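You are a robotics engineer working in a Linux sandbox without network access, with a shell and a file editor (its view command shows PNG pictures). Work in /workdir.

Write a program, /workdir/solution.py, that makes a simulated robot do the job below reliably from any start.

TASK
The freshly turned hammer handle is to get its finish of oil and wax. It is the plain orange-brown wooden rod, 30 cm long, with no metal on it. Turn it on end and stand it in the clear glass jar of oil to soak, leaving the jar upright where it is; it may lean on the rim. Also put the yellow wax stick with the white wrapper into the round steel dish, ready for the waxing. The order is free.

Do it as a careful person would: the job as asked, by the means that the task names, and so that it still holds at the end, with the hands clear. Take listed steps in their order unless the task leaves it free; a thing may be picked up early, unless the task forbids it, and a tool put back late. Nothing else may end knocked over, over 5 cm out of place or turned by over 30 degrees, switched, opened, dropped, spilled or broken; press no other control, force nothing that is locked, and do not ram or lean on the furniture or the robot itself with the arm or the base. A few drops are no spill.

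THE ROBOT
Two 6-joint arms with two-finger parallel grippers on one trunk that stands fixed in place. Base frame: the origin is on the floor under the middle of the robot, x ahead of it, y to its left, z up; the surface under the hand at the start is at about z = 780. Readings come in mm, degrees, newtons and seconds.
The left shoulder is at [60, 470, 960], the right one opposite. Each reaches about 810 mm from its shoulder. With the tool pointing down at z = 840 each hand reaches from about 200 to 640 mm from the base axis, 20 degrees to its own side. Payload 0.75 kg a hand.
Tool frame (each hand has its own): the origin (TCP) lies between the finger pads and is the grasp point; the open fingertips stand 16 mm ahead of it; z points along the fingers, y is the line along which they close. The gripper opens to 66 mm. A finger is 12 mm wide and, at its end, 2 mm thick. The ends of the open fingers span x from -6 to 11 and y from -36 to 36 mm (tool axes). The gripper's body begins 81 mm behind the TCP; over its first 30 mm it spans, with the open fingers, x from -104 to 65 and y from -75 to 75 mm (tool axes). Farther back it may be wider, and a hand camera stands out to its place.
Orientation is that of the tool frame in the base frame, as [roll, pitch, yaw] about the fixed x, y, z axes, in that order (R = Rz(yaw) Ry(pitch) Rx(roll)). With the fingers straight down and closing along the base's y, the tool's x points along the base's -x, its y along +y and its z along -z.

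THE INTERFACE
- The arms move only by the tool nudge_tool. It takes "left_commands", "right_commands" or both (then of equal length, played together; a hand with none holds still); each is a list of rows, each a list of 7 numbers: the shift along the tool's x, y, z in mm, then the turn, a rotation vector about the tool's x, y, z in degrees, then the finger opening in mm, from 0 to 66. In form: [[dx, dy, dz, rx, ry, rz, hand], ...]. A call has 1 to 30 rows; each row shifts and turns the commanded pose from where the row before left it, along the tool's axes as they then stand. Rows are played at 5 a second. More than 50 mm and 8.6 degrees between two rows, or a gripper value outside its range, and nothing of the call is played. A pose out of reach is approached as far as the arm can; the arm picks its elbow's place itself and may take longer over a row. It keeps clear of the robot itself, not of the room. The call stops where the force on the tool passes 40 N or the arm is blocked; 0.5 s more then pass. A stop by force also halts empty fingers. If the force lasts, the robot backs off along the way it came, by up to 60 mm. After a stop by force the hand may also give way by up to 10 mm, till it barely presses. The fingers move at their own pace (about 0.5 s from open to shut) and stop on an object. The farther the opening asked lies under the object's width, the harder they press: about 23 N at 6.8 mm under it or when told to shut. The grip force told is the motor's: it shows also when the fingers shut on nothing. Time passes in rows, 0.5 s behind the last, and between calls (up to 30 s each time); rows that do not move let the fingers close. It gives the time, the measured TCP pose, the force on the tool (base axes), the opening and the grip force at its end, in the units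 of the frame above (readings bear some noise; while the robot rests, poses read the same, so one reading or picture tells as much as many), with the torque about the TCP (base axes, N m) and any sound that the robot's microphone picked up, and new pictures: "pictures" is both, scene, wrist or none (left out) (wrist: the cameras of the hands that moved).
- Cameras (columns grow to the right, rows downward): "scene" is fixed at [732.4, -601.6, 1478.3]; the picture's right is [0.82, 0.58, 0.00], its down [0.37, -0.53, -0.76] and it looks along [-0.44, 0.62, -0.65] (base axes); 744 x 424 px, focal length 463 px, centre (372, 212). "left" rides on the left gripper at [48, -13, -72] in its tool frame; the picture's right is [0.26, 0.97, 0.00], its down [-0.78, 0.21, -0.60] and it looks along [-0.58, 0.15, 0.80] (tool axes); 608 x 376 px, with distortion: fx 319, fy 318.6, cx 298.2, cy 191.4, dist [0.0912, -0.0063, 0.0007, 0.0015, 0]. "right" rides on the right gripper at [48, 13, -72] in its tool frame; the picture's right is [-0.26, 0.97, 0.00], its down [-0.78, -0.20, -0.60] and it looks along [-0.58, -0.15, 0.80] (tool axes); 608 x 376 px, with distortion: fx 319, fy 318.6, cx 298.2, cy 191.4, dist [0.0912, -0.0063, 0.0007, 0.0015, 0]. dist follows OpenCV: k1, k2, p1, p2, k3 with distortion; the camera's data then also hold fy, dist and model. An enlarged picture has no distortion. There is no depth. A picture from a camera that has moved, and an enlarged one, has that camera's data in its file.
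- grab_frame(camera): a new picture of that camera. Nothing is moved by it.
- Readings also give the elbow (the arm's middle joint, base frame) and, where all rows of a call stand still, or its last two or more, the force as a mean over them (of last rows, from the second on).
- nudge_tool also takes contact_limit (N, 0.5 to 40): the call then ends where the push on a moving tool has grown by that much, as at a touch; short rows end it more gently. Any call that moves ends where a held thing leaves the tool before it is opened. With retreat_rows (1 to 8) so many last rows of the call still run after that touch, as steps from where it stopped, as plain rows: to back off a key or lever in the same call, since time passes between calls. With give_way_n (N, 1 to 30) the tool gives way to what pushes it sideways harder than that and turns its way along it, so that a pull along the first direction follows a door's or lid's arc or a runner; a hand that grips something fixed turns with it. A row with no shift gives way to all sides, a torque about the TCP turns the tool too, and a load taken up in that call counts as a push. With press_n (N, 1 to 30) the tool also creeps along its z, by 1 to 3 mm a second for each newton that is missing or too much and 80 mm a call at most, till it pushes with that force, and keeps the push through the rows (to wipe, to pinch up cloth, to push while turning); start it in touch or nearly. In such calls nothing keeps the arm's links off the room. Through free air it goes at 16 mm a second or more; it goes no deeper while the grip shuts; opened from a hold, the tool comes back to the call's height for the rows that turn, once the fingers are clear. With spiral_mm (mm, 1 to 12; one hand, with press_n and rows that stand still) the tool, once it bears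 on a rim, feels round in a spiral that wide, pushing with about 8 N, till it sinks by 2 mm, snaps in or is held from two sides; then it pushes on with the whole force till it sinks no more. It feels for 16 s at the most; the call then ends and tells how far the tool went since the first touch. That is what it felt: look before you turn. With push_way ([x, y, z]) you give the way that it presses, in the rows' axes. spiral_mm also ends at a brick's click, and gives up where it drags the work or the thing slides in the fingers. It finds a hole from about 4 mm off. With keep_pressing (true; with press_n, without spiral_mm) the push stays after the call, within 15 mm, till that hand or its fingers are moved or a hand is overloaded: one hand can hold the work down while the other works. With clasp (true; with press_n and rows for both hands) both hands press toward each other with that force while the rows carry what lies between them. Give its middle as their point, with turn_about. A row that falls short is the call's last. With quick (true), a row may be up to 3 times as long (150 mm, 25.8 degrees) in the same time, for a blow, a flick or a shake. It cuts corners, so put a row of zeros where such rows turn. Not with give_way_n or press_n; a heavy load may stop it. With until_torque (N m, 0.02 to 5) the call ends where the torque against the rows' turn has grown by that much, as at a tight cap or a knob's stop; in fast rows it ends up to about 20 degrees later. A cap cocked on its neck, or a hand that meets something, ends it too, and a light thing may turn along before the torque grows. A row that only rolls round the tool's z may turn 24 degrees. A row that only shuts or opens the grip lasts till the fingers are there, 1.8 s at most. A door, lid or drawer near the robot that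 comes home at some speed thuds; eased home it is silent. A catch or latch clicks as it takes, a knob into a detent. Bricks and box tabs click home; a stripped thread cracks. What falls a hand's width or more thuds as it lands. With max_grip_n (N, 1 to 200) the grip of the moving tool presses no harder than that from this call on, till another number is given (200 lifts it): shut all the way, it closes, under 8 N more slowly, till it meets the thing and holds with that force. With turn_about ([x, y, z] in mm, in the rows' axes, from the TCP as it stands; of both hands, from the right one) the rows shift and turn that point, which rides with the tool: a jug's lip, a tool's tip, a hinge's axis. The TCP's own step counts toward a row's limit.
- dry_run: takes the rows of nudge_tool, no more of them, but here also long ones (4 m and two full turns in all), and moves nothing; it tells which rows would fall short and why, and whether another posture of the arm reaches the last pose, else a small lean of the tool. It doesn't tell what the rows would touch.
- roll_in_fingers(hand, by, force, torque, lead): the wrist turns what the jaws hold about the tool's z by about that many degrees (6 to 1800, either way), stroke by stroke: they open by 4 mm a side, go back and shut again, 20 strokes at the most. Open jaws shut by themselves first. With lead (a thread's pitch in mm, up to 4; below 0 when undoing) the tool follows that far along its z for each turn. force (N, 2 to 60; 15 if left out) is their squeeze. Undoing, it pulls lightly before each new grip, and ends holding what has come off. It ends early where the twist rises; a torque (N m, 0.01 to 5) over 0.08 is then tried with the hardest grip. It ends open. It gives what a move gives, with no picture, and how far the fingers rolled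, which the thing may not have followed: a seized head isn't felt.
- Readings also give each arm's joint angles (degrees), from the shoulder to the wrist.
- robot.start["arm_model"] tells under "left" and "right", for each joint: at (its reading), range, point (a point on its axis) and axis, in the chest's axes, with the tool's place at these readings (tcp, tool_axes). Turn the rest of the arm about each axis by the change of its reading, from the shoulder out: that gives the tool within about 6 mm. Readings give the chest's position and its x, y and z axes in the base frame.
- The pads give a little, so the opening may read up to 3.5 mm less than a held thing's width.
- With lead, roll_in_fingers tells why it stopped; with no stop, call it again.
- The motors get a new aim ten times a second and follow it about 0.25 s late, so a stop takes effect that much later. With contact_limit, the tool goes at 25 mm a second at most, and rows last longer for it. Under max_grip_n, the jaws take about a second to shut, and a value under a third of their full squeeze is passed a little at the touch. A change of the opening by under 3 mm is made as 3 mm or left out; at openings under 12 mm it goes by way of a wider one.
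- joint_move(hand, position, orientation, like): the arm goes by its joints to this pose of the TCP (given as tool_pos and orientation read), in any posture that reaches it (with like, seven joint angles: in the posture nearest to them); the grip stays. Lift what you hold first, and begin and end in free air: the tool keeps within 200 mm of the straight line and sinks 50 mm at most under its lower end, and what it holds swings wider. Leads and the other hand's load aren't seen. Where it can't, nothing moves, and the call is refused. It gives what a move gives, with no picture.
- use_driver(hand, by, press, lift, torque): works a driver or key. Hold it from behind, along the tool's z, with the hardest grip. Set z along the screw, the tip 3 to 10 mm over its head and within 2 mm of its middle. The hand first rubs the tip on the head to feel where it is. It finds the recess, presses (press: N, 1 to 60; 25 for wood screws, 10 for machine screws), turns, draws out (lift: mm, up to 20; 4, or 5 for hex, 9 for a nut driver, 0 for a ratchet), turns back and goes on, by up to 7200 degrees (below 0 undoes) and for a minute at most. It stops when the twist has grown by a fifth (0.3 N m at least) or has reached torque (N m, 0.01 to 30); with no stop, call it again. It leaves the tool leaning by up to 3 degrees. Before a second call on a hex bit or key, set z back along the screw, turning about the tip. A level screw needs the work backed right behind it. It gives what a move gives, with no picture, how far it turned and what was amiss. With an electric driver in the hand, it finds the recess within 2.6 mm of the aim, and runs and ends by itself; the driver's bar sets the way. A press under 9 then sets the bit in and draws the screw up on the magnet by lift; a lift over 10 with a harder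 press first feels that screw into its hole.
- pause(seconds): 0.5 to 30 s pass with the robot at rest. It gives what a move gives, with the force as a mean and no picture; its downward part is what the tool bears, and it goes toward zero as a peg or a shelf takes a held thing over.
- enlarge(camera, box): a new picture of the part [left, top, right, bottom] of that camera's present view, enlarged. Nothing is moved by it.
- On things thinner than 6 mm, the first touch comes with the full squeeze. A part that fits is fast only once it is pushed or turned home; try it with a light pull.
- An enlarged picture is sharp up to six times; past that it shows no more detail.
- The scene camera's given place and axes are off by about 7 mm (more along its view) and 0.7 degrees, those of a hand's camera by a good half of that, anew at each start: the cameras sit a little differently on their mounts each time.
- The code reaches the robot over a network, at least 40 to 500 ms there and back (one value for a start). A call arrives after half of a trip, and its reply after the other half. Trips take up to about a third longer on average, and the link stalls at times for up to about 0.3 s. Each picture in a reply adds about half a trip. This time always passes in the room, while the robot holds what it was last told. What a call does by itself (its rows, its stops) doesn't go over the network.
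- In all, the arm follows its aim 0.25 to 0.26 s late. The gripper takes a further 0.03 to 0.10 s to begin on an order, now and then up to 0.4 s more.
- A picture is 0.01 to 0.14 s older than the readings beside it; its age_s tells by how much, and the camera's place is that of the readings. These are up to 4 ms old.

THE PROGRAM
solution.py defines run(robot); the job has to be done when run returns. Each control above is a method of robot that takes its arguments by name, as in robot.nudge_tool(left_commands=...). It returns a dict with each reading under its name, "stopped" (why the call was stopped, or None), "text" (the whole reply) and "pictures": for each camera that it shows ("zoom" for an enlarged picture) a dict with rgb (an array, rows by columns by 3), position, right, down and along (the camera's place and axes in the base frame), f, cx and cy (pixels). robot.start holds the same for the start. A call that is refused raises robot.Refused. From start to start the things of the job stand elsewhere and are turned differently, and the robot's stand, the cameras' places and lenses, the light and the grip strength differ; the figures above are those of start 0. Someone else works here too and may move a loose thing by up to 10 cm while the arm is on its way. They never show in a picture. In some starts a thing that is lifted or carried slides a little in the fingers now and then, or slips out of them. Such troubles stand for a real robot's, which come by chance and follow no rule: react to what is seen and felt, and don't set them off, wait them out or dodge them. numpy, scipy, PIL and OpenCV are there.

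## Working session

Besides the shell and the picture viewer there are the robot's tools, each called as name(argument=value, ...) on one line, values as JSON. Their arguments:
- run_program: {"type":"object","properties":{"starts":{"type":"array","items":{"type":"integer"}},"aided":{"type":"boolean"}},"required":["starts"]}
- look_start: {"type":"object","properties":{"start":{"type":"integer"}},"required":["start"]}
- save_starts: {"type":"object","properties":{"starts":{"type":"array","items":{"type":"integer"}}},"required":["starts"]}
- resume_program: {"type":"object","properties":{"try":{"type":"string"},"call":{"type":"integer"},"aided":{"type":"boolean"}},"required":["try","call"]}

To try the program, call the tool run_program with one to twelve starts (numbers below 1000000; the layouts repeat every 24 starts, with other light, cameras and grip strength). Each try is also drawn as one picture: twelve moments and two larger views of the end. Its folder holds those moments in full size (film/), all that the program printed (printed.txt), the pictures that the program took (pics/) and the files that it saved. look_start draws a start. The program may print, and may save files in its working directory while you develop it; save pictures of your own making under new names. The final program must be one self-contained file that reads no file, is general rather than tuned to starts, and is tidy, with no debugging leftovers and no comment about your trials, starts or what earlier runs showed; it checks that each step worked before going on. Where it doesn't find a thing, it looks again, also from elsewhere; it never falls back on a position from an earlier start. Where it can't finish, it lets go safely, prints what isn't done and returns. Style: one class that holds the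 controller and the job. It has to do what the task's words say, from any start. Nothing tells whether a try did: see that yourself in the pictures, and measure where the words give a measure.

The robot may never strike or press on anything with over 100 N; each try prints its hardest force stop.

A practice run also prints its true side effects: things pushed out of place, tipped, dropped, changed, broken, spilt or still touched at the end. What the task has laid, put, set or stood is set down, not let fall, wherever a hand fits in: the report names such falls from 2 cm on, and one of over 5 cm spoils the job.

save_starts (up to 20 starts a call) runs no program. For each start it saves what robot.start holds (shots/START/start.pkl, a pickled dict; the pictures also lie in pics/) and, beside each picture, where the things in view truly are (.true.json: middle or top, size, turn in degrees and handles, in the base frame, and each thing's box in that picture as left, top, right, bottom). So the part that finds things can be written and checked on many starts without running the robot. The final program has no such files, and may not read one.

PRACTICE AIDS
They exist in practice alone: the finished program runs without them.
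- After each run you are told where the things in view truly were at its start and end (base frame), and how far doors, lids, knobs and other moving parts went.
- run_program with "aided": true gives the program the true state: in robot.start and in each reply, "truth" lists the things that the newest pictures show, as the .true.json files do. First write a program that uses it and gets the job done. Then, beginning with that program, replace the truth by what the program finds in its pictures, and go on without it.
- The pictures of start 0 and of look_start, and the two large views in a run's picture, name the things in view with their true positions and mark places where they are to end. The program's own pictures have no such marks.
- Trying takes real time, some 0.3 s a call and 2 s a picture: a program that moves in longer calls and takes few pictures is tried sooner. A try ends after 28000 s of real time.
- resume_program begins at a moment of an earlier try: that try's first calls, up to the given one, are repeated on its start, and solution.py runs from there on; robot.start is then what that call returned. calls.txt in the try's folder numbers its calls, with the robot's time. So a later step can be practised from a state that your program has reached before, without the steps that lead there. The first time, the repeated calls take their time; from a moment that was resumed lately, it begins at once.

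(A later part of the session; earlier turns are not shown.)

```bash
cd /workdir; ls; ls dev; wc -l dev/core.py dev/wrap.py; cat dev/build.sh; sed -n 1,420p dev/core.py
```

```text
dev
pics
runs
shots
solution.py
start0
bias.pkl
build.sh
camerr.py
col.py
core.py
core_v1.py
core_v2.py
core_v3.py
e1.py
e2.py
e3.py
e4.py
e5.py
e6.py
ed.py
ex.py
fb.py
jar.pkl
jb.pkl
jb0.py
jb1.py
jb2.py
kin.py
lay.py
m0.png
m1.png
m2.png
m3.png
mont.py
prof.py
replay.py
rl.pkl
rl.py
sw.py
t.py
t1.py
t10.py
t11.py
t12.py
t13.py
t14.py
t15.py
t16.py
t17.py
t2.py
t3.py
t4.py
t5.py
t6.py
t7.py
t8.py
t9.py
tf.py
th.py
tile.py
tplan.py
tplan2.py
tr.py
tz.py
v.png
v2.png
vis.py
wrap.py
 1316 dev/core.py
  101 dev/wrap.py
 1417 total
#!/bin/bash
cd /workdir/dev
if [ "$1" = final ]; then cp core.py ../solution.py; else cat core.py wrap.py > ../solution.py; fi
python3 -c "import ast;ast.parse(open('/workdir/solution.py').read())"
"""Put the wax stick into the steel dish and stand the hammer handle in the jar of oil.

Things are found by fitting the outlines of their shapes to the pictures. Their places are kept
in the frame of the scene camera, and every look through a hand's camera tells anew where that
hand truly is in this frame. Lengths are in mm, angles in degrees unless named otherwise; a pose
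is a 4 x 4 matrix.
"""
from types import SimpleNamespace

import cv2
import numpy as np
from numpy.linalg import inv, norm
from scipy.linalg import block_diag
from scipy.spatial.transform import Rotation


# ------------------------------------------------------------------------------------ geometry

UP = np.array([0.0, 0.0, 1.0])


def unit(vector):
    return vector / norm(vector, axis=-1, keepdims=True)


def ramp(value, zero, one):
    return np.clip((value - zero) / (one - zero), 0, 1)


def grid(*ranges):
    """Every combination of the given values, as one flat array for each range."""
    return [values.ravel().astype(float) for values in np.meshgrid(*ranges, indexing='ij')]


def turn(axes, *angles):
    """Rotation matrices for turns about the moving axes, one after the other."""
    result = np.eye(3)
    for axis, angle in zip(axes, map(np.radians, angles)):
        k, i, j = np.roll([0, 1, 2], -'XYZ'.index(axis))
        step = np.zeros(np.shape(angle) + (3, 3))
        step[..., k, k] = 1
        step[..., i, i] = step[..., j, j] = np.cos(angle)
        step[..., j, i], step[..., i, j] = np.sin(angle), -np.sin(angle)
        result = result @ step
    return result


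def pose(position=(0, 0, 0), rotation=np.eye(3)):
    position = np.asarray(position, float)
    result = np.zeros(np.broadcast_shapes(position.shape[:-1], rotation.shape[:-2]) + (4, 4))
    result[..., :3, :3], result[..., :3, 3], result[..., 3, 3] = rotation, position, 1
    return result


def place(frame, points):
    """Points given in a frame, as seen from outside it."""
    return points @ np.swapaxes(frame[..., :3, :3], -1, -2) + frame[..., None, :3, 3]


def moved(frame, shift=(0, 0, 0), spin=(0, 0, 0)):
    """A pose shifted, and turned about its own origin by a rotation vector in radians."""
    return pose(frame[:3, 3] + shift, Rotation.from_rotvec(spin).as_matrix() @ frame[:3, :3])


def offset(frame, goal):
    """The shift and the spin that move a pose onto another."""
    spin = Rotation.from_matrix(goal[:3, :3] @ frame[:3, :3].T).as_rotvec()
    return goal[:3, 3] - frame[:3, 3], spin


def disc(axis, radius, step):
    """A grid of shifts across an axis."""
    across = unit(np.cross(axis, [1, 0, 0] if abs(axis[0]) < 0.9 else [0, 1, 0]))
    a, b = grid(*[np.arange(-(radius // step), radius // step + 1) * step] * 2)
    return (np.outer(a, across) + np.outer(b, np.cross(axis, across)))[np.hypot(a, b) <= radius]


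def rings(*profile):
    """Points on a body that is round about z, from (height, radius) pairs."""
    angle = np.linspace(0, 2 * np.pi, 48, endpoint=False)
    return np.vstack([np.c_[radius * np.cos(angle), radius * np.sin(angle), np.full(48, height)]
                      for height, radius in profile])


def bar(start, end, width, height):
    """Points on a bar along x with rounded edges."""
    corners = np.transpose(grid((start + 2, end - 2), (2 - width / 2, width / 2 - 2),
                                (2 - height / 2, height / 2 - 2)))
    ball = 2 * unit(np.delete(np.transpose(grid(*[(-1, 0, 1)] * 3)), 13, 0))
    return (corners[:, None] + ball).reshape(-1, 3)


# ---------------------------------------------------------------------------------- the things

TABLE = 780.0
ORANGE, YELLOW, WHITE, GREY, DARKER, BLACK, OIL = range(7)

# A shape is a list of convex parts, each with the feature by which it stands out.
HANDLE_PROFILE = [[(-150, 9), (-146, 14.5), (-120, 17), (-80, 15.6), (-50, 14.2)],
                  [(-50, 14.2), (0, 11.8)], [(0, 11.8), (35, 11.9)], [(35, 11.9), (60, 12.8)],
                  [(60, 12.8), (80, 15.6), (90, 15.8)], [(90, 11.9), (148, 11.9), (150, 10)]]
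SHAPES = {
    'handle': [(ORANGE, rings(*part)[:, [2, 0, 1]]) for part in HANDLE_PROFILE],
    'wax': [(WHITE, bar(-50.3, -1.5, 25.2, 22)), (YELLOW, bar(-1.5, 50, 25.2, 21.4))],
    'jar': [(OIL, rings((10, 34), (52, 34))), (DARKER, rings((2, 37), (95, 37), (110, 34.5)))],
    'dish': [(GREY, rings((44.5, 54.6), (45, 54.6))), (DARKER, rings((0, 45.5), (45, 54.6)))],
}
# The share of a shape's outline that has to be borne out by edges in the picture.
PROOF = {'handle': 0.7, 'wax': 0.6, 'jar': 0.5, 'dish': 0.42}
# Vessels have their origin on the table; sticks have it in their middle, with x along them.
VESSELS = {
    'jar': SimpleNamespace(height=110, floor=4, base=36, rim=34),
    'dish': SimpleNamespace(height=45, floor=5, base=44.5, rim=53.5),
}
STICKS = {
    'wax': SimpleNamespace(vessel='dish', half=50, radius=15, rest=11, balance=0,
                           grips=(-20, -10, 0, 10, 20), opening=44),
    'handle': SimpleNamespace(vessel='jar', half=150, radius=16, rest=16.3, balance=-16,
                              grips=(-45, -30, -15, 0, 15, 30), opening=58),
}

# How far a pose may be from its guess: three shifts and three turns, in its own axes.
ON_TABLE = np.array([20, 20, 1, 0.7, 0.7, 10])
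IN_PICTURE = np.array([15, 15, 15, 8, 8, 8])
IN_HAND = {'wax': np.array([15, 12, 12, 8, 12, 6]), 'handle': np.array([25, 15, 15, 0.3, 10, 6])}
HAND_PLAY = np.array([10, 10, 10, 3, 3, 3])

# ----------------------------------------------------------------------------------- the robot

SIDE = {'left': 1.0, 'right': -1.0}
OTHER = {'left': 'right', 'right': 'left'}
SHOULDER = np.array([60.0, 470.0, 0.0])
UPPER_ARM, FOREARM, HAND, ELBOW_BEND = 305.9, 300.0, 199.8, 11.31
JOINT_RANGE = np.array([[-175, -104, 2, -175, -105, -175], [175, 70, 178, 175, 126, 175]])
STAND_FRONT, STAND_TOP = 176.0, 833.0
SIGHT = unit(np.array([-0.37, 0, 0.93]))       # the free line of sight between the fingers
WIDE, EMPTY = 66.0, 15.0        # finger openings: the widest, and too narrow to hold a stick

# The gripper as balls (x, y, z, radius) in the tool frame; a finger's y counts from its pad.
FINGER_BALLS = np.array([[2.5, 1, 11, 5], [3, 3, -3, 8], [5, 5, -20, 13], [7, 11, -40, 18],
                         [8, 14, -62, 22]])
BODY_BALLS = np.array([[x, y, -92, 21] for x in (-2, 22) for y in (-57, -28, 0, 28, 57)]
                      + [[55, -13, -82, 16], [55, 13, -82, 16], [-82, 0, -108, 33],
                         [-42, 0, -108, 27], [0, 0, -125, 38], [0, 0, -165, 38]])
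LINK_BALLS = np.linspace(0, 1, 6)[:, None]

# A plan is taken if it costs less than EASY, and is carried on while it costs less than HARD.
EASY, HARD = 12.0, 45.0
TRIES = 8       # for each stick


class FinishingJob:
    """The controller and the job. A step that fails raises RuntimeError and is tried anew."""

    def __init__(self, robot):
        self.robot = robot
        self.dice = np.random.default_rng(0)
        self.things = {}        # pose by name
        self.doubt = {}         # how far a thing may be from that pose
        self.done = set()       # sticks that were seen in their vessels
        self.load = None        # what is held, by which hand, and its pose in that hand
        self.tries = dict.fromkeys(STICKS, 0)
        self.overview = None    # a whole picture of the scene with the hands out of the way
        self.arms = {hand: SimpleNamespace(shift=np.zeros(3), twist=np.eye(3), opening=WIDE,
                                           way_out=None) for hand in SIDE}
        self.note(robot.start)
        pictures = robot.start['pictures']
        self.size = {camera: pictures[camera]['rgb'].shape[1::-1] for camera in pictures}
        self.wood = {camera: self.wood_hue(pictures[camera]['rgb']) for camera in pictures}
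        self.lens = {camera: self.optics(pictures[camera]) for camera in pictures}
        for hand, arm in self.arms.items():
            arm.shoulder = robot.start['chest position'] + SHOULDER * [1, SIDE[hand], 1]
            arm.mount = inv(arm.reading) @ self.lens[hand].pose

    # --------------------------------------------------------------------------------- the job

    def run(self):
        for hand in SIDE:
            self.calibrate(hand)
        for _ in range(4 * TRIES):
            if self.attempt(self.advance):
                break
        else:
            self.attempt(self.give_up)
        for name, stick in STICKS.items():
            print(f'Done: the {name} is in the {stick.vessel}.' if name in self.done else
                  f'Not done: the {name} is not seen in the {stick.vessel}.')

    def advance(self):
        """Take the job one move further, from whatever state it is in; true when nothing is left."""
        if not self.load:
            self.survey()
            left = [name for name in STICKS if name not in self.done and self.tries[name] < TRIES]
            if not left:
                return True
            self.tries[left[0]] += 1
            for name in (STICKS[left[0]].vessel, left[0]):
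                if name not in self.things:
                    self.tries[left[0]] += 2
                    raise RuntimeError(f'the {name} is nowhere to be seen')
            self.pick(left[0])
        elif self.load.tries > 3:
            self.put_aside()
        if self.load:
            self.put()
        return False

    def attempt(self, step, *arguments):
        try:
            return step(*arguments)
        except (RuntimeError, self.robot.Refused) as setback:
            print(f'Setback: {setback}')
        try:
            self.back_out()
        except (RuntimeError, self.robot.Refused) as setback:
            print(f'Setback while backing out: {setback}')
        return False

    def pick(self, name):
        hand, grasp, flip = self.choose_grasp(name)
        arm, stages = self.arms[hand], self.approach(grasp)
        self.park(OTHER[hand])
        self.set_fingers(hand, STICKS[name].opening)
        self.arrive(hand, self.things[name] @ stages[0], flip, 7)
        if self.refresh():
            raise RuntimeError('something was moved')
        arm.way_out = self.things[name] @ stages[0]
        for stage, slack, tolerance in ((stages[0], 36, 5), (stages[1], 15, 2.5)):
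            self.glide(hand, self.things[name] @ stage, tolerance)
            if not self.look({name: slack + self.doubt[name]}, [hand], landmarks=slack):
                raise RuntimeError(f'the {name} is not where it was')
        if self.strain(hand, self.things[name] @ stages[1:], name)[0][flip] > HARD:
            raise RuntimeError(f'this way to the {name} is too tight')
        self.glide(hand, self.things[name] @ grasp, 2.5, gentle=True, level=True)
        self.set_fingers(hand, 0)
        if not EMPTY < arm.gap < 36:
            raise RuntimeError(f'the fingers missed the {name}')
        held = self.centred(inv(self.tool(hand)) @ self.things[name])
        self.load = SimpleNamespace(name=name, hand=hand, held=held, tries=0)
        self.clear_footprint(name)
        arm.way_out = self.things[name] @ stages[-1]
        self.back_out()

    @staticmethod
    def centred(held):
        """The nearest pose of a stick that lies flat between the fingers."""
        along, across = unit(held[:3, 0] * [1, 0, 1]), np.array([0, np.sign(held[1, 1]), 0])
        return pose(held[:3, 3] * [1, 0, 1], np.c_[along, across, np.cross(along, across)])

    def put(self):
        """Set the load down in its vessel or, if that is out of reach, where the other hand can."""
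        name, hand = self.load.name, self.load.hand
        self.load.tries += 1
        self.refresh()
        if STICKS[name].vessel not in self.things:
            self.find(STICKS[name].vessel)
        berths = self.berths(name)
        cost = self.carry_cost(hand, self.load.held, self.arms[hand].joints, name, berths)
        if cost.min() > EASY:
            relay, *spot = self.choose_spot(onward=True)
            if relay < min(cost.min(), HARD):
                return self.lay_down(*spot)
        if cost.min() > HARD:
            raise RuntimeError(f'the {hand} hand cannot bring the {name} any further')
        flip, index = np.unravel_index(cost.argmin(), cost.shape)
        vessel, foot = STICKS[name].vessel, berths.feet[index]
        planned = self.things[vessel][:3, 3]

        def stages():
            return self.descent(self.load.held, self.berths(name))[index]

        def check(wanted, cameras):
            if not self.look(wanted, cameras):
                self.back_out()
                self.seek_load_and_vessel()
                raise RuntimeError(f'the {" or the ".join(wanted)} was not where expected')
            if norm(self.things[vessel][:3, 3] - planned) > 25 \
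                    or self.strain(hand, stages(), name)[0][flip] > HARD:
                raise RuntimeError(f'the way into the {vessel} has changed')

        self.watch(OTHER[hand], vessel, stages())
        check({vessel: 54}, ['scene', OTHER[hand]])
        self.arrive(hand, stages()[0], flip, 2.5)
        for stage, slack in ((0, 60), (1, 24)):
            for _ in range(4):
                check({name: slack, vessel: 18}, ['scene', OTHER[hand]] + [hand] * (name == 'wax'))
                goal = stages()[stage]
                ends = np.array([foot, foot / 3])
                miss = place(goal @ self.load.held, ends) - place(self.things[name], ends)
                if norm(miss[:, :2], axis=1).max() < 5:
                    break
                self.glide(hand, goal, 2, foot, gentle=stage > 0)
            else:
                raise RuntimeError(f'the {name} would not line up with the {vessel}')
            self.arms[hand].way_out = stages()[0]
            if stage == 0:
                self.glide(hand, stages()[1], 3, foot, gentle=True)
        self.set_down(stages()[2], foot)
        self.done.add(name)

    def lay_down(self, spot, foot, flip):
        name, hand = self.load.name, self.load.hand
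        stages = self.descent(self.load.held, SimpleNamespace(poses=spot, heights=(55, 25)))
        self.park(OTHER[hand])
        self.arrive(hand, stages[0], flip, 3)
        self.arms[hand].way_out = stages[0]
        self.set_down(stages[2], foot)
        self.things.pop(name)

    def set_down(self, goal, foot):
        """Lower the load until it is felt to rest, let go and draw the hand away."""
        name, hand = self.load.name, self.load.hand

        def height():
            return (place(self.things[name], foot) - place(goal @ self.load.held, foot))[0, 2]

        while height() > 45:
            self.glide(hand, moved(goal, UP * max(35, height() - 30)), 3, foot, gentle=True)
        self.sink(hand, height())
        if height() > 15:
            raise RuntimeError(f'the {name} caught on something on its way down')
        self.let_go()

    def let_go(self):
        name, hand = self.load.name, self.load.hand
        self.load = None
        self.set_fingers(hand, STICKS[name].opening)
        self.arms[hand].way_out = self.tool(hand) @ pose([0, 0, -90])
        self.back_out()

    def back_out(self):
        """Take the hands back the way they came in between things."""
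        for hand, arm in self.arms.items():
            if arm.opening < EMPTY and not (self.load and self.load.hand == hand):
                self.set_fingers(hand, STICKS['wax'].opening)
            if arm.way_out is not None:
                self.withdraw(hand, arm.way_out)
                arm.way_out = None

    def put_aside(self):
        """Get rid of the load safely: on a bare spot if there is a way to one, else straight down."""
        if self.load.tries < 6:
            self.load.tries += 1
            cost, *spot = self.choose_spot(onward=False)
            if cost < HARD:
                return self.lay_down(*spot)
        name, hand = self.load.name, self.load.hand
        self.sink(hand, self.over_table(*self.load_balls(self.tool(hand))).min())
        self.let_go()
        del self.things[name]

    def give_up(self):
        if self.load:
            self.put_aside()
        self.survey()

    # -------------------------------------------------------------------------------- planning

    def choose_grasp(self, name):
        """The hand, grasp and wrist posture for the stick: straight to its vessel if possible."""
        plans = [self.plan(hand, name, self.things[name], self.berths(name)) for hand in SIDE]
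        if min(plan[0] for plan in plans) > EASY:
            for hand in SIDE:
                cost, *grasp = self.plan(hand, name, self.things[name])
                plans.append((cost + EASY, *grasp))
        cost, *grasp = min(plans, key=lambda plan: plan[0])
        if cost > HARD:
            raise RuntimeError(f'no hand can get at the {name}')
        return grasp

    def choose_spot(self, onward):
        """Cost, pose, foot and wrist posture for laying the load on a bare part of the table.

        With onward, the cost of taking it from there to its vessel counts too.
        """
        name, hand = self.load.name, self.load.hand
        spots = self.bare_spots(name)
        cost = self.carry_cost(hand, self.load.held, self.arms[hand].joints, name, spots)
        flips, cost = cost.argmin(0), cost.min(0)
        if onward:
            berths, vessel = self.berths(name), self.things[STICKS[name].vessel][:3, 3]
            taker = min(SIDE, key=lambda side: norm(self.arms[side].shoulder - vessel))
            way = norm(spots.poses[:, :3, 3] - self.arms[taker].shoulder, axis=1)
            total = np.full(len(cost), np.inf)
            for count, index in enumerate(np.argsort(cost + way / 25)[:48]):
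                total[index] = cost[index] + self.plan(taker, name, spots.poses[index], berths)[0]
                if count > 10 and total.min() < EASY:
                    break
            cost = total
        index = cost.argmin()
        return cost[index], spots.poses[index], spots.feet[index], flips[index]

    def plan(self, hand, name, lying, goals=None):
        """Cost, hand, grasp and wrist posture of the best way to take a stick to one of the goals."""
        grasps, liking = self.grasps(name)
        stages = lying @ self.approach(grasps)
        cost, joints = self.strain(hand, stages, name, lying)
        # After a failure, chance has a say, so that the same mistake is not made again.
        cost = cost + liking + self.dice.random(cost.shape) * min(3 * max(self.tries[name] - 2, 0), 9)
        if goals:
            best = np.unravel_index(np.argsort(cost, None)[:60], cost.shape)
            onward = self.carry_cost(hand, inv(grasps[best[1]])[:, None],
                                     joints[best][:, None, -1], name, goals)
            total = cost[best] + onward.min((0, 2))
            cost = np.full_like(cost, np.inf)
            cost[best] = total
        flip, index = np.unravel_index(cost.argmin(), cost.shape)
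        return cost.min(), hand, grasps[index], flip

    @staticmethod
    def grasps(name):
        """Tool poses in the frame of a lying stick, with the fingertips just off the table."""
        stick = STICKS[name]
        along, lean, tilt, side = grid(stick.grips, (-12, 0, 12), range(-50, 51, 10), (0, 180))
        rotation = turn('XYZ', lean, 180 + tilt, side)
        tips = np.transpose(grid((-2, 7.5), (-stick.opening / 2 - 2, stick.opening / 2 + 2), [16]))
        height = 4 - stick.rest - (tips @ rotation[:, 2].T).min(0)
        position = np.c_[along, -height * np.tan(np.radians(lean)), height]
        grazing = 2 * ramp(rotation[:, 2] @ SIGHT, -0.75, -0.3)
        liking = (tilt / 45) ** 2 + (lean / 7) ** 2 + ((along - stick.balance) / 28) ** 2 + grazing
```

```bash
cd /workdir; sed -n 420,880p dev/core.py
```

```text
        liking = (tilt / 45) ** 2 + (lean / 7) ** 2 + ((along - stick.balance) / 28) ** 2 + grazing
        return pose(position, rotation), liking

    @staticmethod
    def approach(grasp):
        """Two poses from which the hand's camera sees the grasp, the grasp itself and the lift."""
        up = np.cross([1, 0, 0], grasp[..., :3, 1])
        up = up * np.sign(up[..., 2:])
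        slant = np.degrees(np.arccos(-(up * (grasp[..., :3, :3] @ SIGHT)).sum(-1)))
        looking = grasp @ pose(rotation=turn('Y', (slant - 40).clip(0)))
        across_sight = looking[..., :3, :3] @ np.cross([0, 1, 0], SIGHT)
        stages = []
        for height in (75, 35):
            back = -(height * (up * across_sight).sum(-1) + 17.5) / across_sight[..., 0]
            stages.append(pose(height * up + np.clip(back, -90, 90)[..., None] * [1, 0, 0]) @ looking)
        return np.stack(stages + [grasp, pose(55 * up) @ grasp], -3)

    def berths(self, name):
        """Poses for a stick in its vessel, either end down, and the point that touches down."""
        stick = STICKS[name]
        vessel, middle = VESSELS[stick.vessel], self.things[stick.vessel][:3, 3]
        if name == 'handle':
            end, heading, slope = grid((1, -1), range(0, 360, 15), [90])
            under, aside, liking = 0, 0, 0.5 * (end < 0)
        else:
            # The wax is longer than the dish's floor is wide: it lies aslant, up against the rim.
            end, heading, slope = grid((1, -1), range(0, 360, 15), (34, 44))
            under, aside, liking = stick.rest, 27, 0.7 * (slope > 34)
        rotation = turn('ZY', heading, end * slope)
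        feet = np.c_[end * stick.half, 0 * end, np.full_like(end, -under)]
        landing = middle + UP * vessel.floor + turn('Z', heading)[..., 0] * (end * aside)[:, None]
        depth = vessel.height - vessel.floor
        return SimpleNamespace(poses=pose(landing - (rotation @ feet[..., None])[..., 0], rotation),
                               feet=feet, liking=liking, heights=(depth + 25, depth - 15))

    def bare_spots(self, name):
        """Poses for a stick on parts of the table where the scene's picture shows only wood."""
        stick = STICKS[name]
        x, y, heading = grid(range(300, 561, 40), range(-280, 281, 40), range(0, 360, 30))
        poses = pose(np.c_[x, y, np.full_like(x, TABLE + stick.rest)], turn('Z', heading))
        area = place(poses, np.transpose(grid(np.linspace(-1, 1, 21) * (stick.half + 15),
                                              np.arange(-45, 46, 15), [-stick.rest])))
        bare = self.sample(self.overview.bare[..., None], self.project(self.overview, area)[0], 0, 0)
        room = self.room(self.load.hand, *self.stick_balls(name, poses), name).min(1)
        fitness = bare.mean(1) * (room > 35)
        poses = poses[fitness > min(0.98, fitness.max() - 0.01)]
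        return SimpleNamespace(poses=poses, feet=np.tile(-UP * stick.rest, (len(poses), 1)),
                               liking=1.5 * ramp(poses[:, 0, 3], 380, 300), heights=(55, 25))

    def clear_footprint(self, name):
        """Mark the place from which a stick is taken as bare."""
        self.paint(self.overview.bare, 1, self.overview, SHAPES[name], self.things[name], 7)

    @staticmethod
    def descent(held, goals):
        """Tool poses over each goal, on the way in, at the goal and drawn back from it."""
        tool = goals.poses @ inv(held)
        above = [pose(UP * height) @ tool for height in goals.heights]
        return np.stack(above + [tool, tool @ pose([0, 0, -90])], -3)

    def carry_cost(self, hand, held, joints, name, goals):
        """What each goal costs in either wrist posture, for a hand that comes from these joints."""
        stages = self.descent(held, goals)
        cost, there = self.strain(hand, stages, name)
        return cost + goals.liking + abs(there[..., 0, :] - joints).sum(-1) / 250

    def strain(self, hand, tools, name=None, lying=None):
        """Cost and joint angles, in either wrist posture, for passing through a row of tool poses.

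        The cost grows near the end of the reach or of a joint's range, with a straight wrist and
        close to obstacles. The named stick is the one worked on; it counts only where it lies.
        """
        joints, reach = self.solve(hand, tools)
        balls = self.arm_balls(hand, joints[0], STICKS[name].opening if name else WIDE)
        room = self.room(hand, *balls, name)
        fingers = 2 * len(FINGER_BALLS)
        room[..., fingers:] = np.minimum(room[..., fingers:], self.over_table(*balls)[..., fingers:] - 10)
        if lying is not None:
            beside = self.from_stick(name, lying, balls[0]) - balls[1]
            room[..., fingers:] = np.minimum(room, beside + 5)[..., fingers:]
        margin = np.minimum(joints - JOINT_RANGE[0], JOINT_RANGE[1] - joints).min(-1)
        cost = 0
        for value, free, limit in ((reach, 540, 588), (margin, 13, 3), (abs(joints[..., 4]), 35, 13),
                                   (room.min(-1), 28, 6)):
            share = np.maximum((value - free) / (limit - free), 0).max(-1)
            cost = cost + 3 * share ** 2 + 3 * share ** 8
        jump = abs(np.diff(joints, axis=-2)).max((-1, -2), initial=0)
        return cost + 2 * HARD * (jump > 70), joints

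    def watch(self, hand, vessel, stages):
        """Bring the free hand's camera to where it sees the load go into the vessel."""
        arm, carrier = self.arms[hand], OTHER[hand]
        target = self.things[vessel][:3, 3] + UP * VESSELS[vessel].height
        heading, slope, distance = grid(range(0, 360, 12), (28, 38, 48, 58), (250, 310, 370, 440))
        tools, sight = self.viewpoints(hand, target, heading, slope, distance)
        cost, joints = self.strain(hand, tools[:, None], self.load.name)
        own, radii = self.arm_balls(hand, joints[0, :, 0], WIDE)
        busy, busy_radii = self.arm_balls(carrier, self.solve(carrier, stages)[0][0], WIDE)
        apart = norm(own[:, :, None] - busy.reshape(-1, 3), axis=-1) - radii[:, None]
        apart = (apart - np.tile(busy_radii, len(stages))).min((1, 2))
        load = self.load_balls(stages[:3])[0].reshape(-1, 3)
        apart = np.minimum(apart, (norm(own[:, :, None] - load, axis=-1) - radii[:, None]).min((1, 2)) - 20)
        points = target + np.vstack([disc(UP, 40, 40), np.outer((-40, 35, 70), UP)])
        scene = self.lens['scene'].pose[:3, 3]
        hidden = sum(self.hidden((tools @ arm.mount)[:, :3, 3], points, balls, busy_radii)
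                     for balls in busy[:2]) / 2
        cost = (cost + 8 * hidden + 5 * self.hidden(scene, points, own, radii)
                + 3 * (sight @ unit(target - scene)) ** 4 + 40 * ramp(apart, 70, 10) ** 2
                + ((distance - 280) / 130) ** 2 + ((slope - 40) / 25) ** 2
                + abs(joints[:, :, 0] - arm.joints).sum(-1) / 300)
        if cost.min() < HARD:
            self.set_fingers(hand, WIDE)
            self.travel(hand, joints[np.unravel_index(cost.argmin(), cost.shape)][0])

    def viewpoints(self, hand, target, heading, slope, distance):
        """Tool poses that put a point into the part of the picture that the fingers leave free."""
        mount = self.arms[hand].mount
        rotation = turn('ZY', heading, 115 + slope)
        sight = rotation @ mount[:3, :3] @ unit(np.array([0, -0.2, 1]))
        return pose(target - sight * distance[:, None] - rotation @ mount[:3, 3], rotation), sight

    @staticmethod
    def hidden(eye, points, balls, radii):
        """The share of the points that the balls hide from an eye."""
        rays = (points - eye[..., None, :])[..., None, :]
        balls = (balls - eye[..., None, :])[..., None, :, :]
        along = np.clip((balls * rays).sum(-1) / (rays ** 2).sum(-1), 0, 1)
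        return (norm(balls - along[..., None] * rays, axis=-1) < radii).any(-1).mean(-1)

    def routes(self, hand, goal, daring):
        """Lists of joint angles that lead to the goal clear of everything, the best first."""
        arm, found = self.arms[hand], []
        for stops, count in ((0, 1), (1, 150), (2, 200)):
            share = np.sort(self.dice.random((count, stops, 1)), 1)
            detour = self.dice.normal([0, -20, 0, 0, 0, 0], [15, 12, 18, 20, 20, 25], (count, stops, 6))
            vias = arm.joints + share * (goal - arm.joints) + detour * self.dice.uniform(0, daring, (count, 1, 1))
            vias = np.clip(vias, JOINT_RANGE[0] + 8, JOINT_RANGE[1] - 8)
            vias[..., 2] = np.maximum(vias[..., 2], 35)
            nodes = np.concatenate([np.tile(arm.joints, (count, 1, 1)), vias,
                                    np.tile(goal, (count, 1, 1))], 1)
            share = np.linspace(0, 1, 24 - 6 * stops)[:, None]
            path = nodes[:, :-1, None] + share * np.diff(nodes, axis=1)[:, :, None]
            path = path.reshape(count, -1, 6)
            tools = self.forward(hand, path)[0]
            room = self.room_on_the_way(hand, path, tools)
            way = np.cumsum(norm(np.diff(tools[..., :3, 3], axis=1, prepend=tools[:, :1, :3, 3]), axis=-1), 1)
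            wanted = np.minimum(room[:, :1] + way / 5, room[:, -1:] + (way[:, -1:] - way) / 5)
            lack = (np.minimum(wanted, 40) - room).max(1).clip(0)
            cost = way[:, -1] + abs(np.diff(nodes, axis=1)).sum((1, 2)) + 60 * stops + 40 * lack
            cost[(lack > 20) | (vias[..., 4] ** 2 < 100).any(1)] = np.inf
            if stops == 0 and lack[0] < 3:
                yield nodes[0, 1:]
            else:
                found += [(cost[i], nodes[i, 1:]) for i in np.argsort(cost)[:3] if cost[i] < np.inf]
        yield from (nodes for _, nodes in sorted(found, key=lambda route: route[0]))

    def room_on_the_way(self, hand, joints, tools):
        """How far the arm, and what it carries, stay from everything at these joint angles."""
        name = self.load.name if self.load and self.load.hand == hand else None
        balls, radii = self.arm_balls(hand, joints, self.arms[hand].gap)
        room = np.minimum(self.room(hand, balls, radii, name), self.over_table(balls, radii) - 10).min(-1)
        if name:
            load, radius = self.load_balls(tools)
            links = slice(-2 * len(LINK_BALLS), None)
            own = norm(load[..., None, :] - balls[..., None, links, :], axis=-1) - radii[links]
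            near = [self.room(hand, load, radius, name), self.over_table(load, radius), own.min(-1) + 15 - radius]
            if name == 'wax' and 'jar' in self.things:
                # The wax is not carried over the open oil.
                near.append(norm(load[..., :2] - self.things['jar'][:2, 3], axis=-1) - 35)
            room = np.minimum(room, np.min(near, (0, -1)))
        return room

    def room(self, hand, balls, radii, but=None):
        """How far each ball is from the robot's stand, the other arm and the things but one."""
        gaps = np.hypot((balls[..., 0] - STAND_FRONT).clip(0), (balls[..., 2] - STAND_TOP).clip(0))
        other = self.arms[OTHER[hand]]
        for centre, radius in zip(*self.arm_balls(OTHER[hand], other.joints, other.gap, True)):
            gaps = np.minimum(gaps, norm(balls - centre, axis=-1) - radius)
        for name, thing in self.things.items():
            if name in VESSELS:
                vessel, away = VESSELS[name], balls - thing[:3, 3]
                wall = vessel.base + (vessel.rim - vessel.base) * ramp(away[..., 2], 0, vessel.height)
                gaps = np.minimum(gaps, np.hypot(norm(away[..., :2], axis=-1) - wall,
                                                 (away[..., 2] - vessel.height).clip(0)) - 2)
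            elif name != but:
                gaps = np.minimum(gaps, self.from_stick(name, thing, balls))
        return gaps - radii

    @staticmethod
    def over_table(balls, radii):
        return balls[..., 2] - radii - TABLE

    @staticmethod
    def from_stick(name, thing, points):
        stick = STICKS[name]
        local = abs((points - thing[:3, 3]) @ thing[:3, :3]) - [stick.half - 12, 0, 0]
        return norm(local.clip(0), axis=-1) - stick.radius

    def arm_balls(self, hand, joints, gap, coarse=False):
        """Centres and radii of balls that fill the fingers, the gripper and the arm's links."""
        tool, elbow, wrist = self.forward(hand, joints)
        finger = FINGER_BALLS + [0, gap / 2, 0, 0]
        gripper = np.vstack([finger, finger * [1, -1, 1, 1], BODY_BALLS])
        if coarse:
            gripper = np.array([[0, 0, -15, 50], [-70, 0, -105, 50], [10, -40, -85, 55],
                                [10, 40, -85, 55], [0, 0, -150, 45]])
        links = [start[..., None, :] + LINK_BALLS * (end - start)[..., None, :]
                 for start, end in ((wrist, elbow), (elbow, self.arms[hand].shoulder))]
        return (np.concatenate([place(tool, gripper[:, :3])] + links, -2),
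                np.r_[gripper[:, 3], np.repeat([42, 50], len(LINK_BALLS))])

    @staticmethod
    def stick_balls(name, poses):
        stick = STICKS[name]
        axis = np.outer(np.linspace(-1, 1, 11) * (stick.half - 8), [1, 0, 0])
        return place(poses, axis), stick.radius

    def load_balls(self, tools):
        return self.stick_balls(self.load.name, tools @ self.load.held)

    # ------------------------------------------------------------------------------ kinematics

    def correct(self, hand, tool):
        """Take note of where the tool truly is at the present reading."""
        arm = self.arms[hand]
        arm.shift = tool[:3, 3] - arm.reading[:3, 3]
        arm.twist = arm.reading[:3, :3].T @ tool[:3, :3]

    def corrected(self, hand, reading):
        """Where the tool truly is when the motors read this pose."""
        arm = self.arms[hand]
        return pose(reading[..., :3, 3] + arm.shift, reading[..., :3, :3] @ arm.twist)

    def as_read(self, hand, tool):
        arm = self.arms[hand]
        return pose(tool[..., :3, 3] - arm.shift, tool[..., :3, :3] @ arm.twist.T)

    def tool(self, hand):
        return self.corrected(hand, self.arms[hand].reading)

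    def forward(self, hand, joints):
        """The tool's pose, the elbow and the wrist at these joint angles."""
        arm, mirror = self.arms[hand], -SIDE[hand]
        swing, lift, bend, roll, pitch, spin = np.moveaxis(joints, -1, 0)
        elbow = arm.shoulder + UPPER_ARM * turn('ZY', mirror * swing, lift + ELBOW_BEND)[..., 2]
        forearm = turn('ZY', mirror * swing, lift + bend)
        wrist = elbow + FOREARM * forearm[..., 2]
        rotation = forearm @ turn('ZYZ', mirror * roll, pitch, mirror * spin)
        tool = self.corrected(hand, pose(wrist + HAND * rotation[..., 2], rotation))
        return tool, elbow + arm.shift, wrist + arm.shift

    def solve(self, hand, tool):
        """Joint angles for a tool pose in both wrist postures, and the wrist's reach."""
        reading, mirror = self.as_read(hand, tool), -SIDE[hand]
        wrist = reading[..., :3, 3] - HAND * reading[..., :3, 2] - self.arms[hand].shoulder
        reach = norm(wrist, axis=-1)
        swing = np.degrees(np.arctan2(wrist[..., 1], wrist[..., 0]))
        lean, inner, outer = np.degrees(np.arccos(np.clip([
            wrist[..., 2] / reach,
            (UPPER_ARM ** 2 + reach ** 2 - FOREARM ** 2) / (2 * UPPER_ARM * reach),
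            (FOREARM ** 2 + reach ** 2 - UPPER_ARM ** 2) / (2 * FOREARM * reach)], -1, 1)))
        rest = np.swapaxes(turn('ZY', swing, lean + outer), -1, -2) @ reading[..., :3, :3]
        postures = []
        for sign in (1, -1):
            roll = np.degrees(np.arctan2(sign * rest[..., 1, 2], sign * rest[..., 0, 2]))
            pitch = sign * np.degrees(np.arccos(np.clip(rest[..., 2, 2], -1, 1)))
            spin = np.degrees(np.arctan2(sign * rest[..., 2, 1], -sign * rest[..., 2, 0]))
            postures.append(np.stack([mirror * swing, lean - inner - ELBOW_BEND, inner + outer + ELBOW_BEND,
                                      mirror * roll, pitch, mirror * spin], -1))
        return np.array(postures), reach

    # ---------------------------------------------------------------------------------- moving

    def note(self, reply, mover=None):
        """Take over the readings of a reply, and notice when the load has left the fingers."""
        for hand, arm in self.arms.items():
            rotation = Rotation.from_euler('xyz', reply[f'{hand}_orientation'], degrees=True)
            arm.reading = pose(reply[f'{hand}_tool_pos'], rotation.as_matrix())
            arm.joints = np.delete(reply[f'{hand}_joint angles'], 2)    # the third is fixed
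            arm.gap = reply[f'{hand}_finger_gap']
            if mover is None or (hand == mover and reply['stopped']):
                arm.aim = arm.reading[:3, :3]       # the orientation that is commanded
        if self.load:
            name, hand = self.load.name, self.load.hand
            if self.arms[hand].gap < EMPTY:
                self.load = None
                del self.things[name]
                raise RuntimeError(f'the {name} slipped out of the fingers')
            self.things[name] = self.tool(hand) @ self.load.held

    def nudge(self, hand, steps):
        """Play steps, each a pose in the frame of the one before; tells if they were stopped."""
        arm = self.arms[hand]
        spins = Rotation.from_matrix(steps[:, :3, :3]).as_rotvec(degrees=True)
        rows = np.c_[steps[:, :3, 3], spins, np.full(len(steps), arm.opening)]
        reply = self.robot.nudge_tool(**{f'{hand}_commands': rows.round(3).tolist()})
        for step in steps:
            arm.aim = arm.aim @ step[:3, :3]
        self.note(reply, hand)
        return bool(reply['stopped'])

    def set_fingers(self, hand, opening):
        arm = self.arms[hand]
        if opening != arm.opening:
            arm.opening = opening
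            self.nudge(hand, pose(np.zeros((4, 3))))

    def push(self, hand, shift, spin=np.zeros(3), step=15.0):
        """Move the commanded pose by a shift and a spin in the base's axes."""
        count = int(np.clip(np.ceil(max(norm(shift) / step, np.degrees(norm(spin)) / 4)), 1, 29))
        start = pose(rotation=self.arms[hand].aim)
        path = np.array([moved(start, share * shift, share * spin)
                         for share in (*np.linspace(0, 1, count + 1), 1)])
        return self.nudge(hand, inv(path[:-1]) @ path[1:])

    def glide(self, hand, goal, tolerance, foot=None, gentle=False, level=False):
        """Move in a straight line, and make up for the joints' give until the readings agree.

        What counts is the tool's origin or, if given, a point of the load; its height counts
        fully only with level.
        """
        point = np.zeros(3) if foot is None else place(self.load.held, foot)[0]
        stops = 0
        for attempt in range(8):
            tool = self.tool(hand)
            miss, spin = (place(goal, point) - place(tool, point))[0], offset(tool, goal)[1]
            if not level and abs(miss[2]) < 8:
                miss[2] = 0
            askew = np.degrees(norm(spin)) > (1.5 if attempt == 0 else max(2.5, tolerance))
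            if stops > 1 or attempt == 7 or (norm(miss) < tolerance and not askew):
                break
            shift = miss + (place(tool, point) - place(moved(tool, spin=spin * askew), point))[0]
            stops += self.push(hand, shift, spin * askew, step=7 if gentle else 15)
        if norm(miss) > tolerance + 6:
            raise RuntimeError(f'the {hand} hand stays {norm(miss):.0f} mm short of its goal')

    def withdraw(self, hand, goal):
        """Move in a straight line into free air, where going a little too far does no harm."""
        way = offset(self.tool(hand), goal)[0]
        for _ in range(4):
            shift, spin = offset(self.tool(hand), goal)
            if shift @ way <= 15 * norm(way):
                return
            self.push(hand, shift, spin)

    def sink(self, hand, height):
        """Go down by about this much, until the hand no longer follows; then ease off.

        The force readings are mostly the joints' friction, so they cannot tell of a light touch.
        """
        lag, moving = 0, False
        while height > -25 and lag < 32:
            stride, before = np.clip(height - 8, 7, 20), self.tool(hand)[2, 3]
            self.push(hand, -UP * stride, step=4)
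            sunk = before - self.tool(hand)[2, 3]
            height, lag = height - sunk, lag + stride - sunk
            if moving and sunk < 0.35 * stride:
                break
            if sunk > 0.7 * stride:
                lag, moving = 0, True
        self.push(hand, UP * min(lag + 4, 16))

    def travel(self, hand, goal):
        """Go through free air by the joints."""
        arm = self.arms[hand]
        if abs(goal - arm.joints).max() < 5:
            return
        for attempt, daring in enumerate((1, 1, 1.4, 1.8, 1.4, 1.8)):
            for route in self.routes(hand, goal, daring):
                reached = 0
                for joints in route:
                    if not self.swing(hand, joints):
                        # The robot often refuses to pass a straight wrist, which rows can do.
                        if attempt == 0 and joints[4] * arm.joints[4] > 0:
                            break
                        self.follow(hand, joints)
                    reached += 1
                if reached == len(route):
                    return
                if reached:
                    break
        raise RuntimeError(f'the {hand} arm finds no free way')

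    def swing(self, hand, joints):
        """One move by the joints; false if the robot will not make it."""
        reading = self.as_read(hand, self.forward(hand, joints)[0])
        angles = Rotation.from_matrix(reading[:3, :3]).as_euler('xyz', degrees=True)
        try:
            reply = self.robot.joint_move(hand=hand, position=reading[:3, 3].tolist(),
                                          orientation=angles.tolist(),
                                          like=np.insert(joints, 2, 0).tolist())
        except self.robot.Refused:
            return False
        self.arms[hand].aim = reading[:3, :3]
        self.note(reply, hand)
        if reply['stopped']:
            raise RuntimeError(f'the {hand} arm was stopped: {reply["stopped"]}')
        return True

    def follow(self, hand, joints):
        """The same move by the joints, played as rows."""
        arm = self.arms[hand]
        count = int(abs(joints - arm.joints) @ [2, 2, 1.5, 1, 1, 1] / 6.5) + 1
        path = self.as_read(hand, self.forward(hand, np.linspace(arm.joints, joints, count + 1))[0])
        steps = inv(path[:-1]) @ path[1:]
        for first in range(0, count, 30):
            if self.nudge(hand, steps[first:first + 30]):
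                raise RuntimeError(f'the {hand} arm was stopped on its way')

    def arrive(self, hand, tool, flip, lift):
        """Travel to a pose, but with the shoulder raised by some degrees, as the arm sags."""
        self.travel(hand, self.solve(hand, tool)[0][flip] - [0, lift, 0, 0, 0, 0])

    def park(self, hand):
        """Take a hand out of the other's way and out of the scene camera's view of the table."""
        aside = pose([250, 380 * SIDE[hand], 1100], turn('ZY', -25 * SIDE[hand], 180))
        self.travel(hand, self.solve(hand, aside)[0][0])

    # ----------------------------------------------------------------------------------- finding

    def calibrate(self, hand):
        """Find how the camera sits on the gripper from where it sees the fingertips."""
        view, tool = self.view(hand), self.tool(hand)
        view.clear[:] = 1
        view.clear[int(self.project(view, place(tool, -12 * UP))[0][0, 1]):] = 0
        shape = self.finger_shape(self.arms[hand].gap, 50, 0.02)
        sight = unit(tool[:3, 3] - view.pose[:3, 3])
        guesses = [moved(tool, sight * depth) for depth in (-6, 0, 6)]
        guess = self.search(view, shape, guesses, disc(sight, 12, 1.5), 1.5)[0]
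        fit = self.refine(view, shape, guess, np.array([4, 4, 4, 0.4, 0.4, 0.4]), 3)
        if fit.score > 0.5:
            self.arms[hand].mount = inv(fit.pose) @ view.pose

    def survey(self):
        """Find all things, with the hands out of the way."""
        first = self.overview is None
        for hand in () if first else SIDE:
            self.park(hand)
        self.overview = self.view('scene')
        for name, stick in STICKS.items():
            if name in self.done and self.in_vessel('scene', name):
                self.confirm('scene', stick.vessel, self.things[stick.vessel])
            else:
                self.find(stick.vessel, whole=self.overview)
                self.find(name, whole=self.overview)
        for hand in SIDE if first else ():
            self.look({}, [hand], landmarks=54)

    def refresh(self):
        """Check on the things that the scene camera can see; true if one had to be found anew."""
        names = [name for name in self.things if name not in self.done and self.doubt[name] < 5
                 and not (self.load and self.load.name == name)]
        changed = False
        for name in names:
            before = self.things[name]
            view = self.view('scene', {name: before})
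            if self.load:
                view = self.past_load(view, self.things[self.load.name])
            if self.match(view, SHAPES[name], before, 2).seen > 0.6 and not self.confirm('scene', name, before, view):
                self.find(name)
            if name not in self.things:
```

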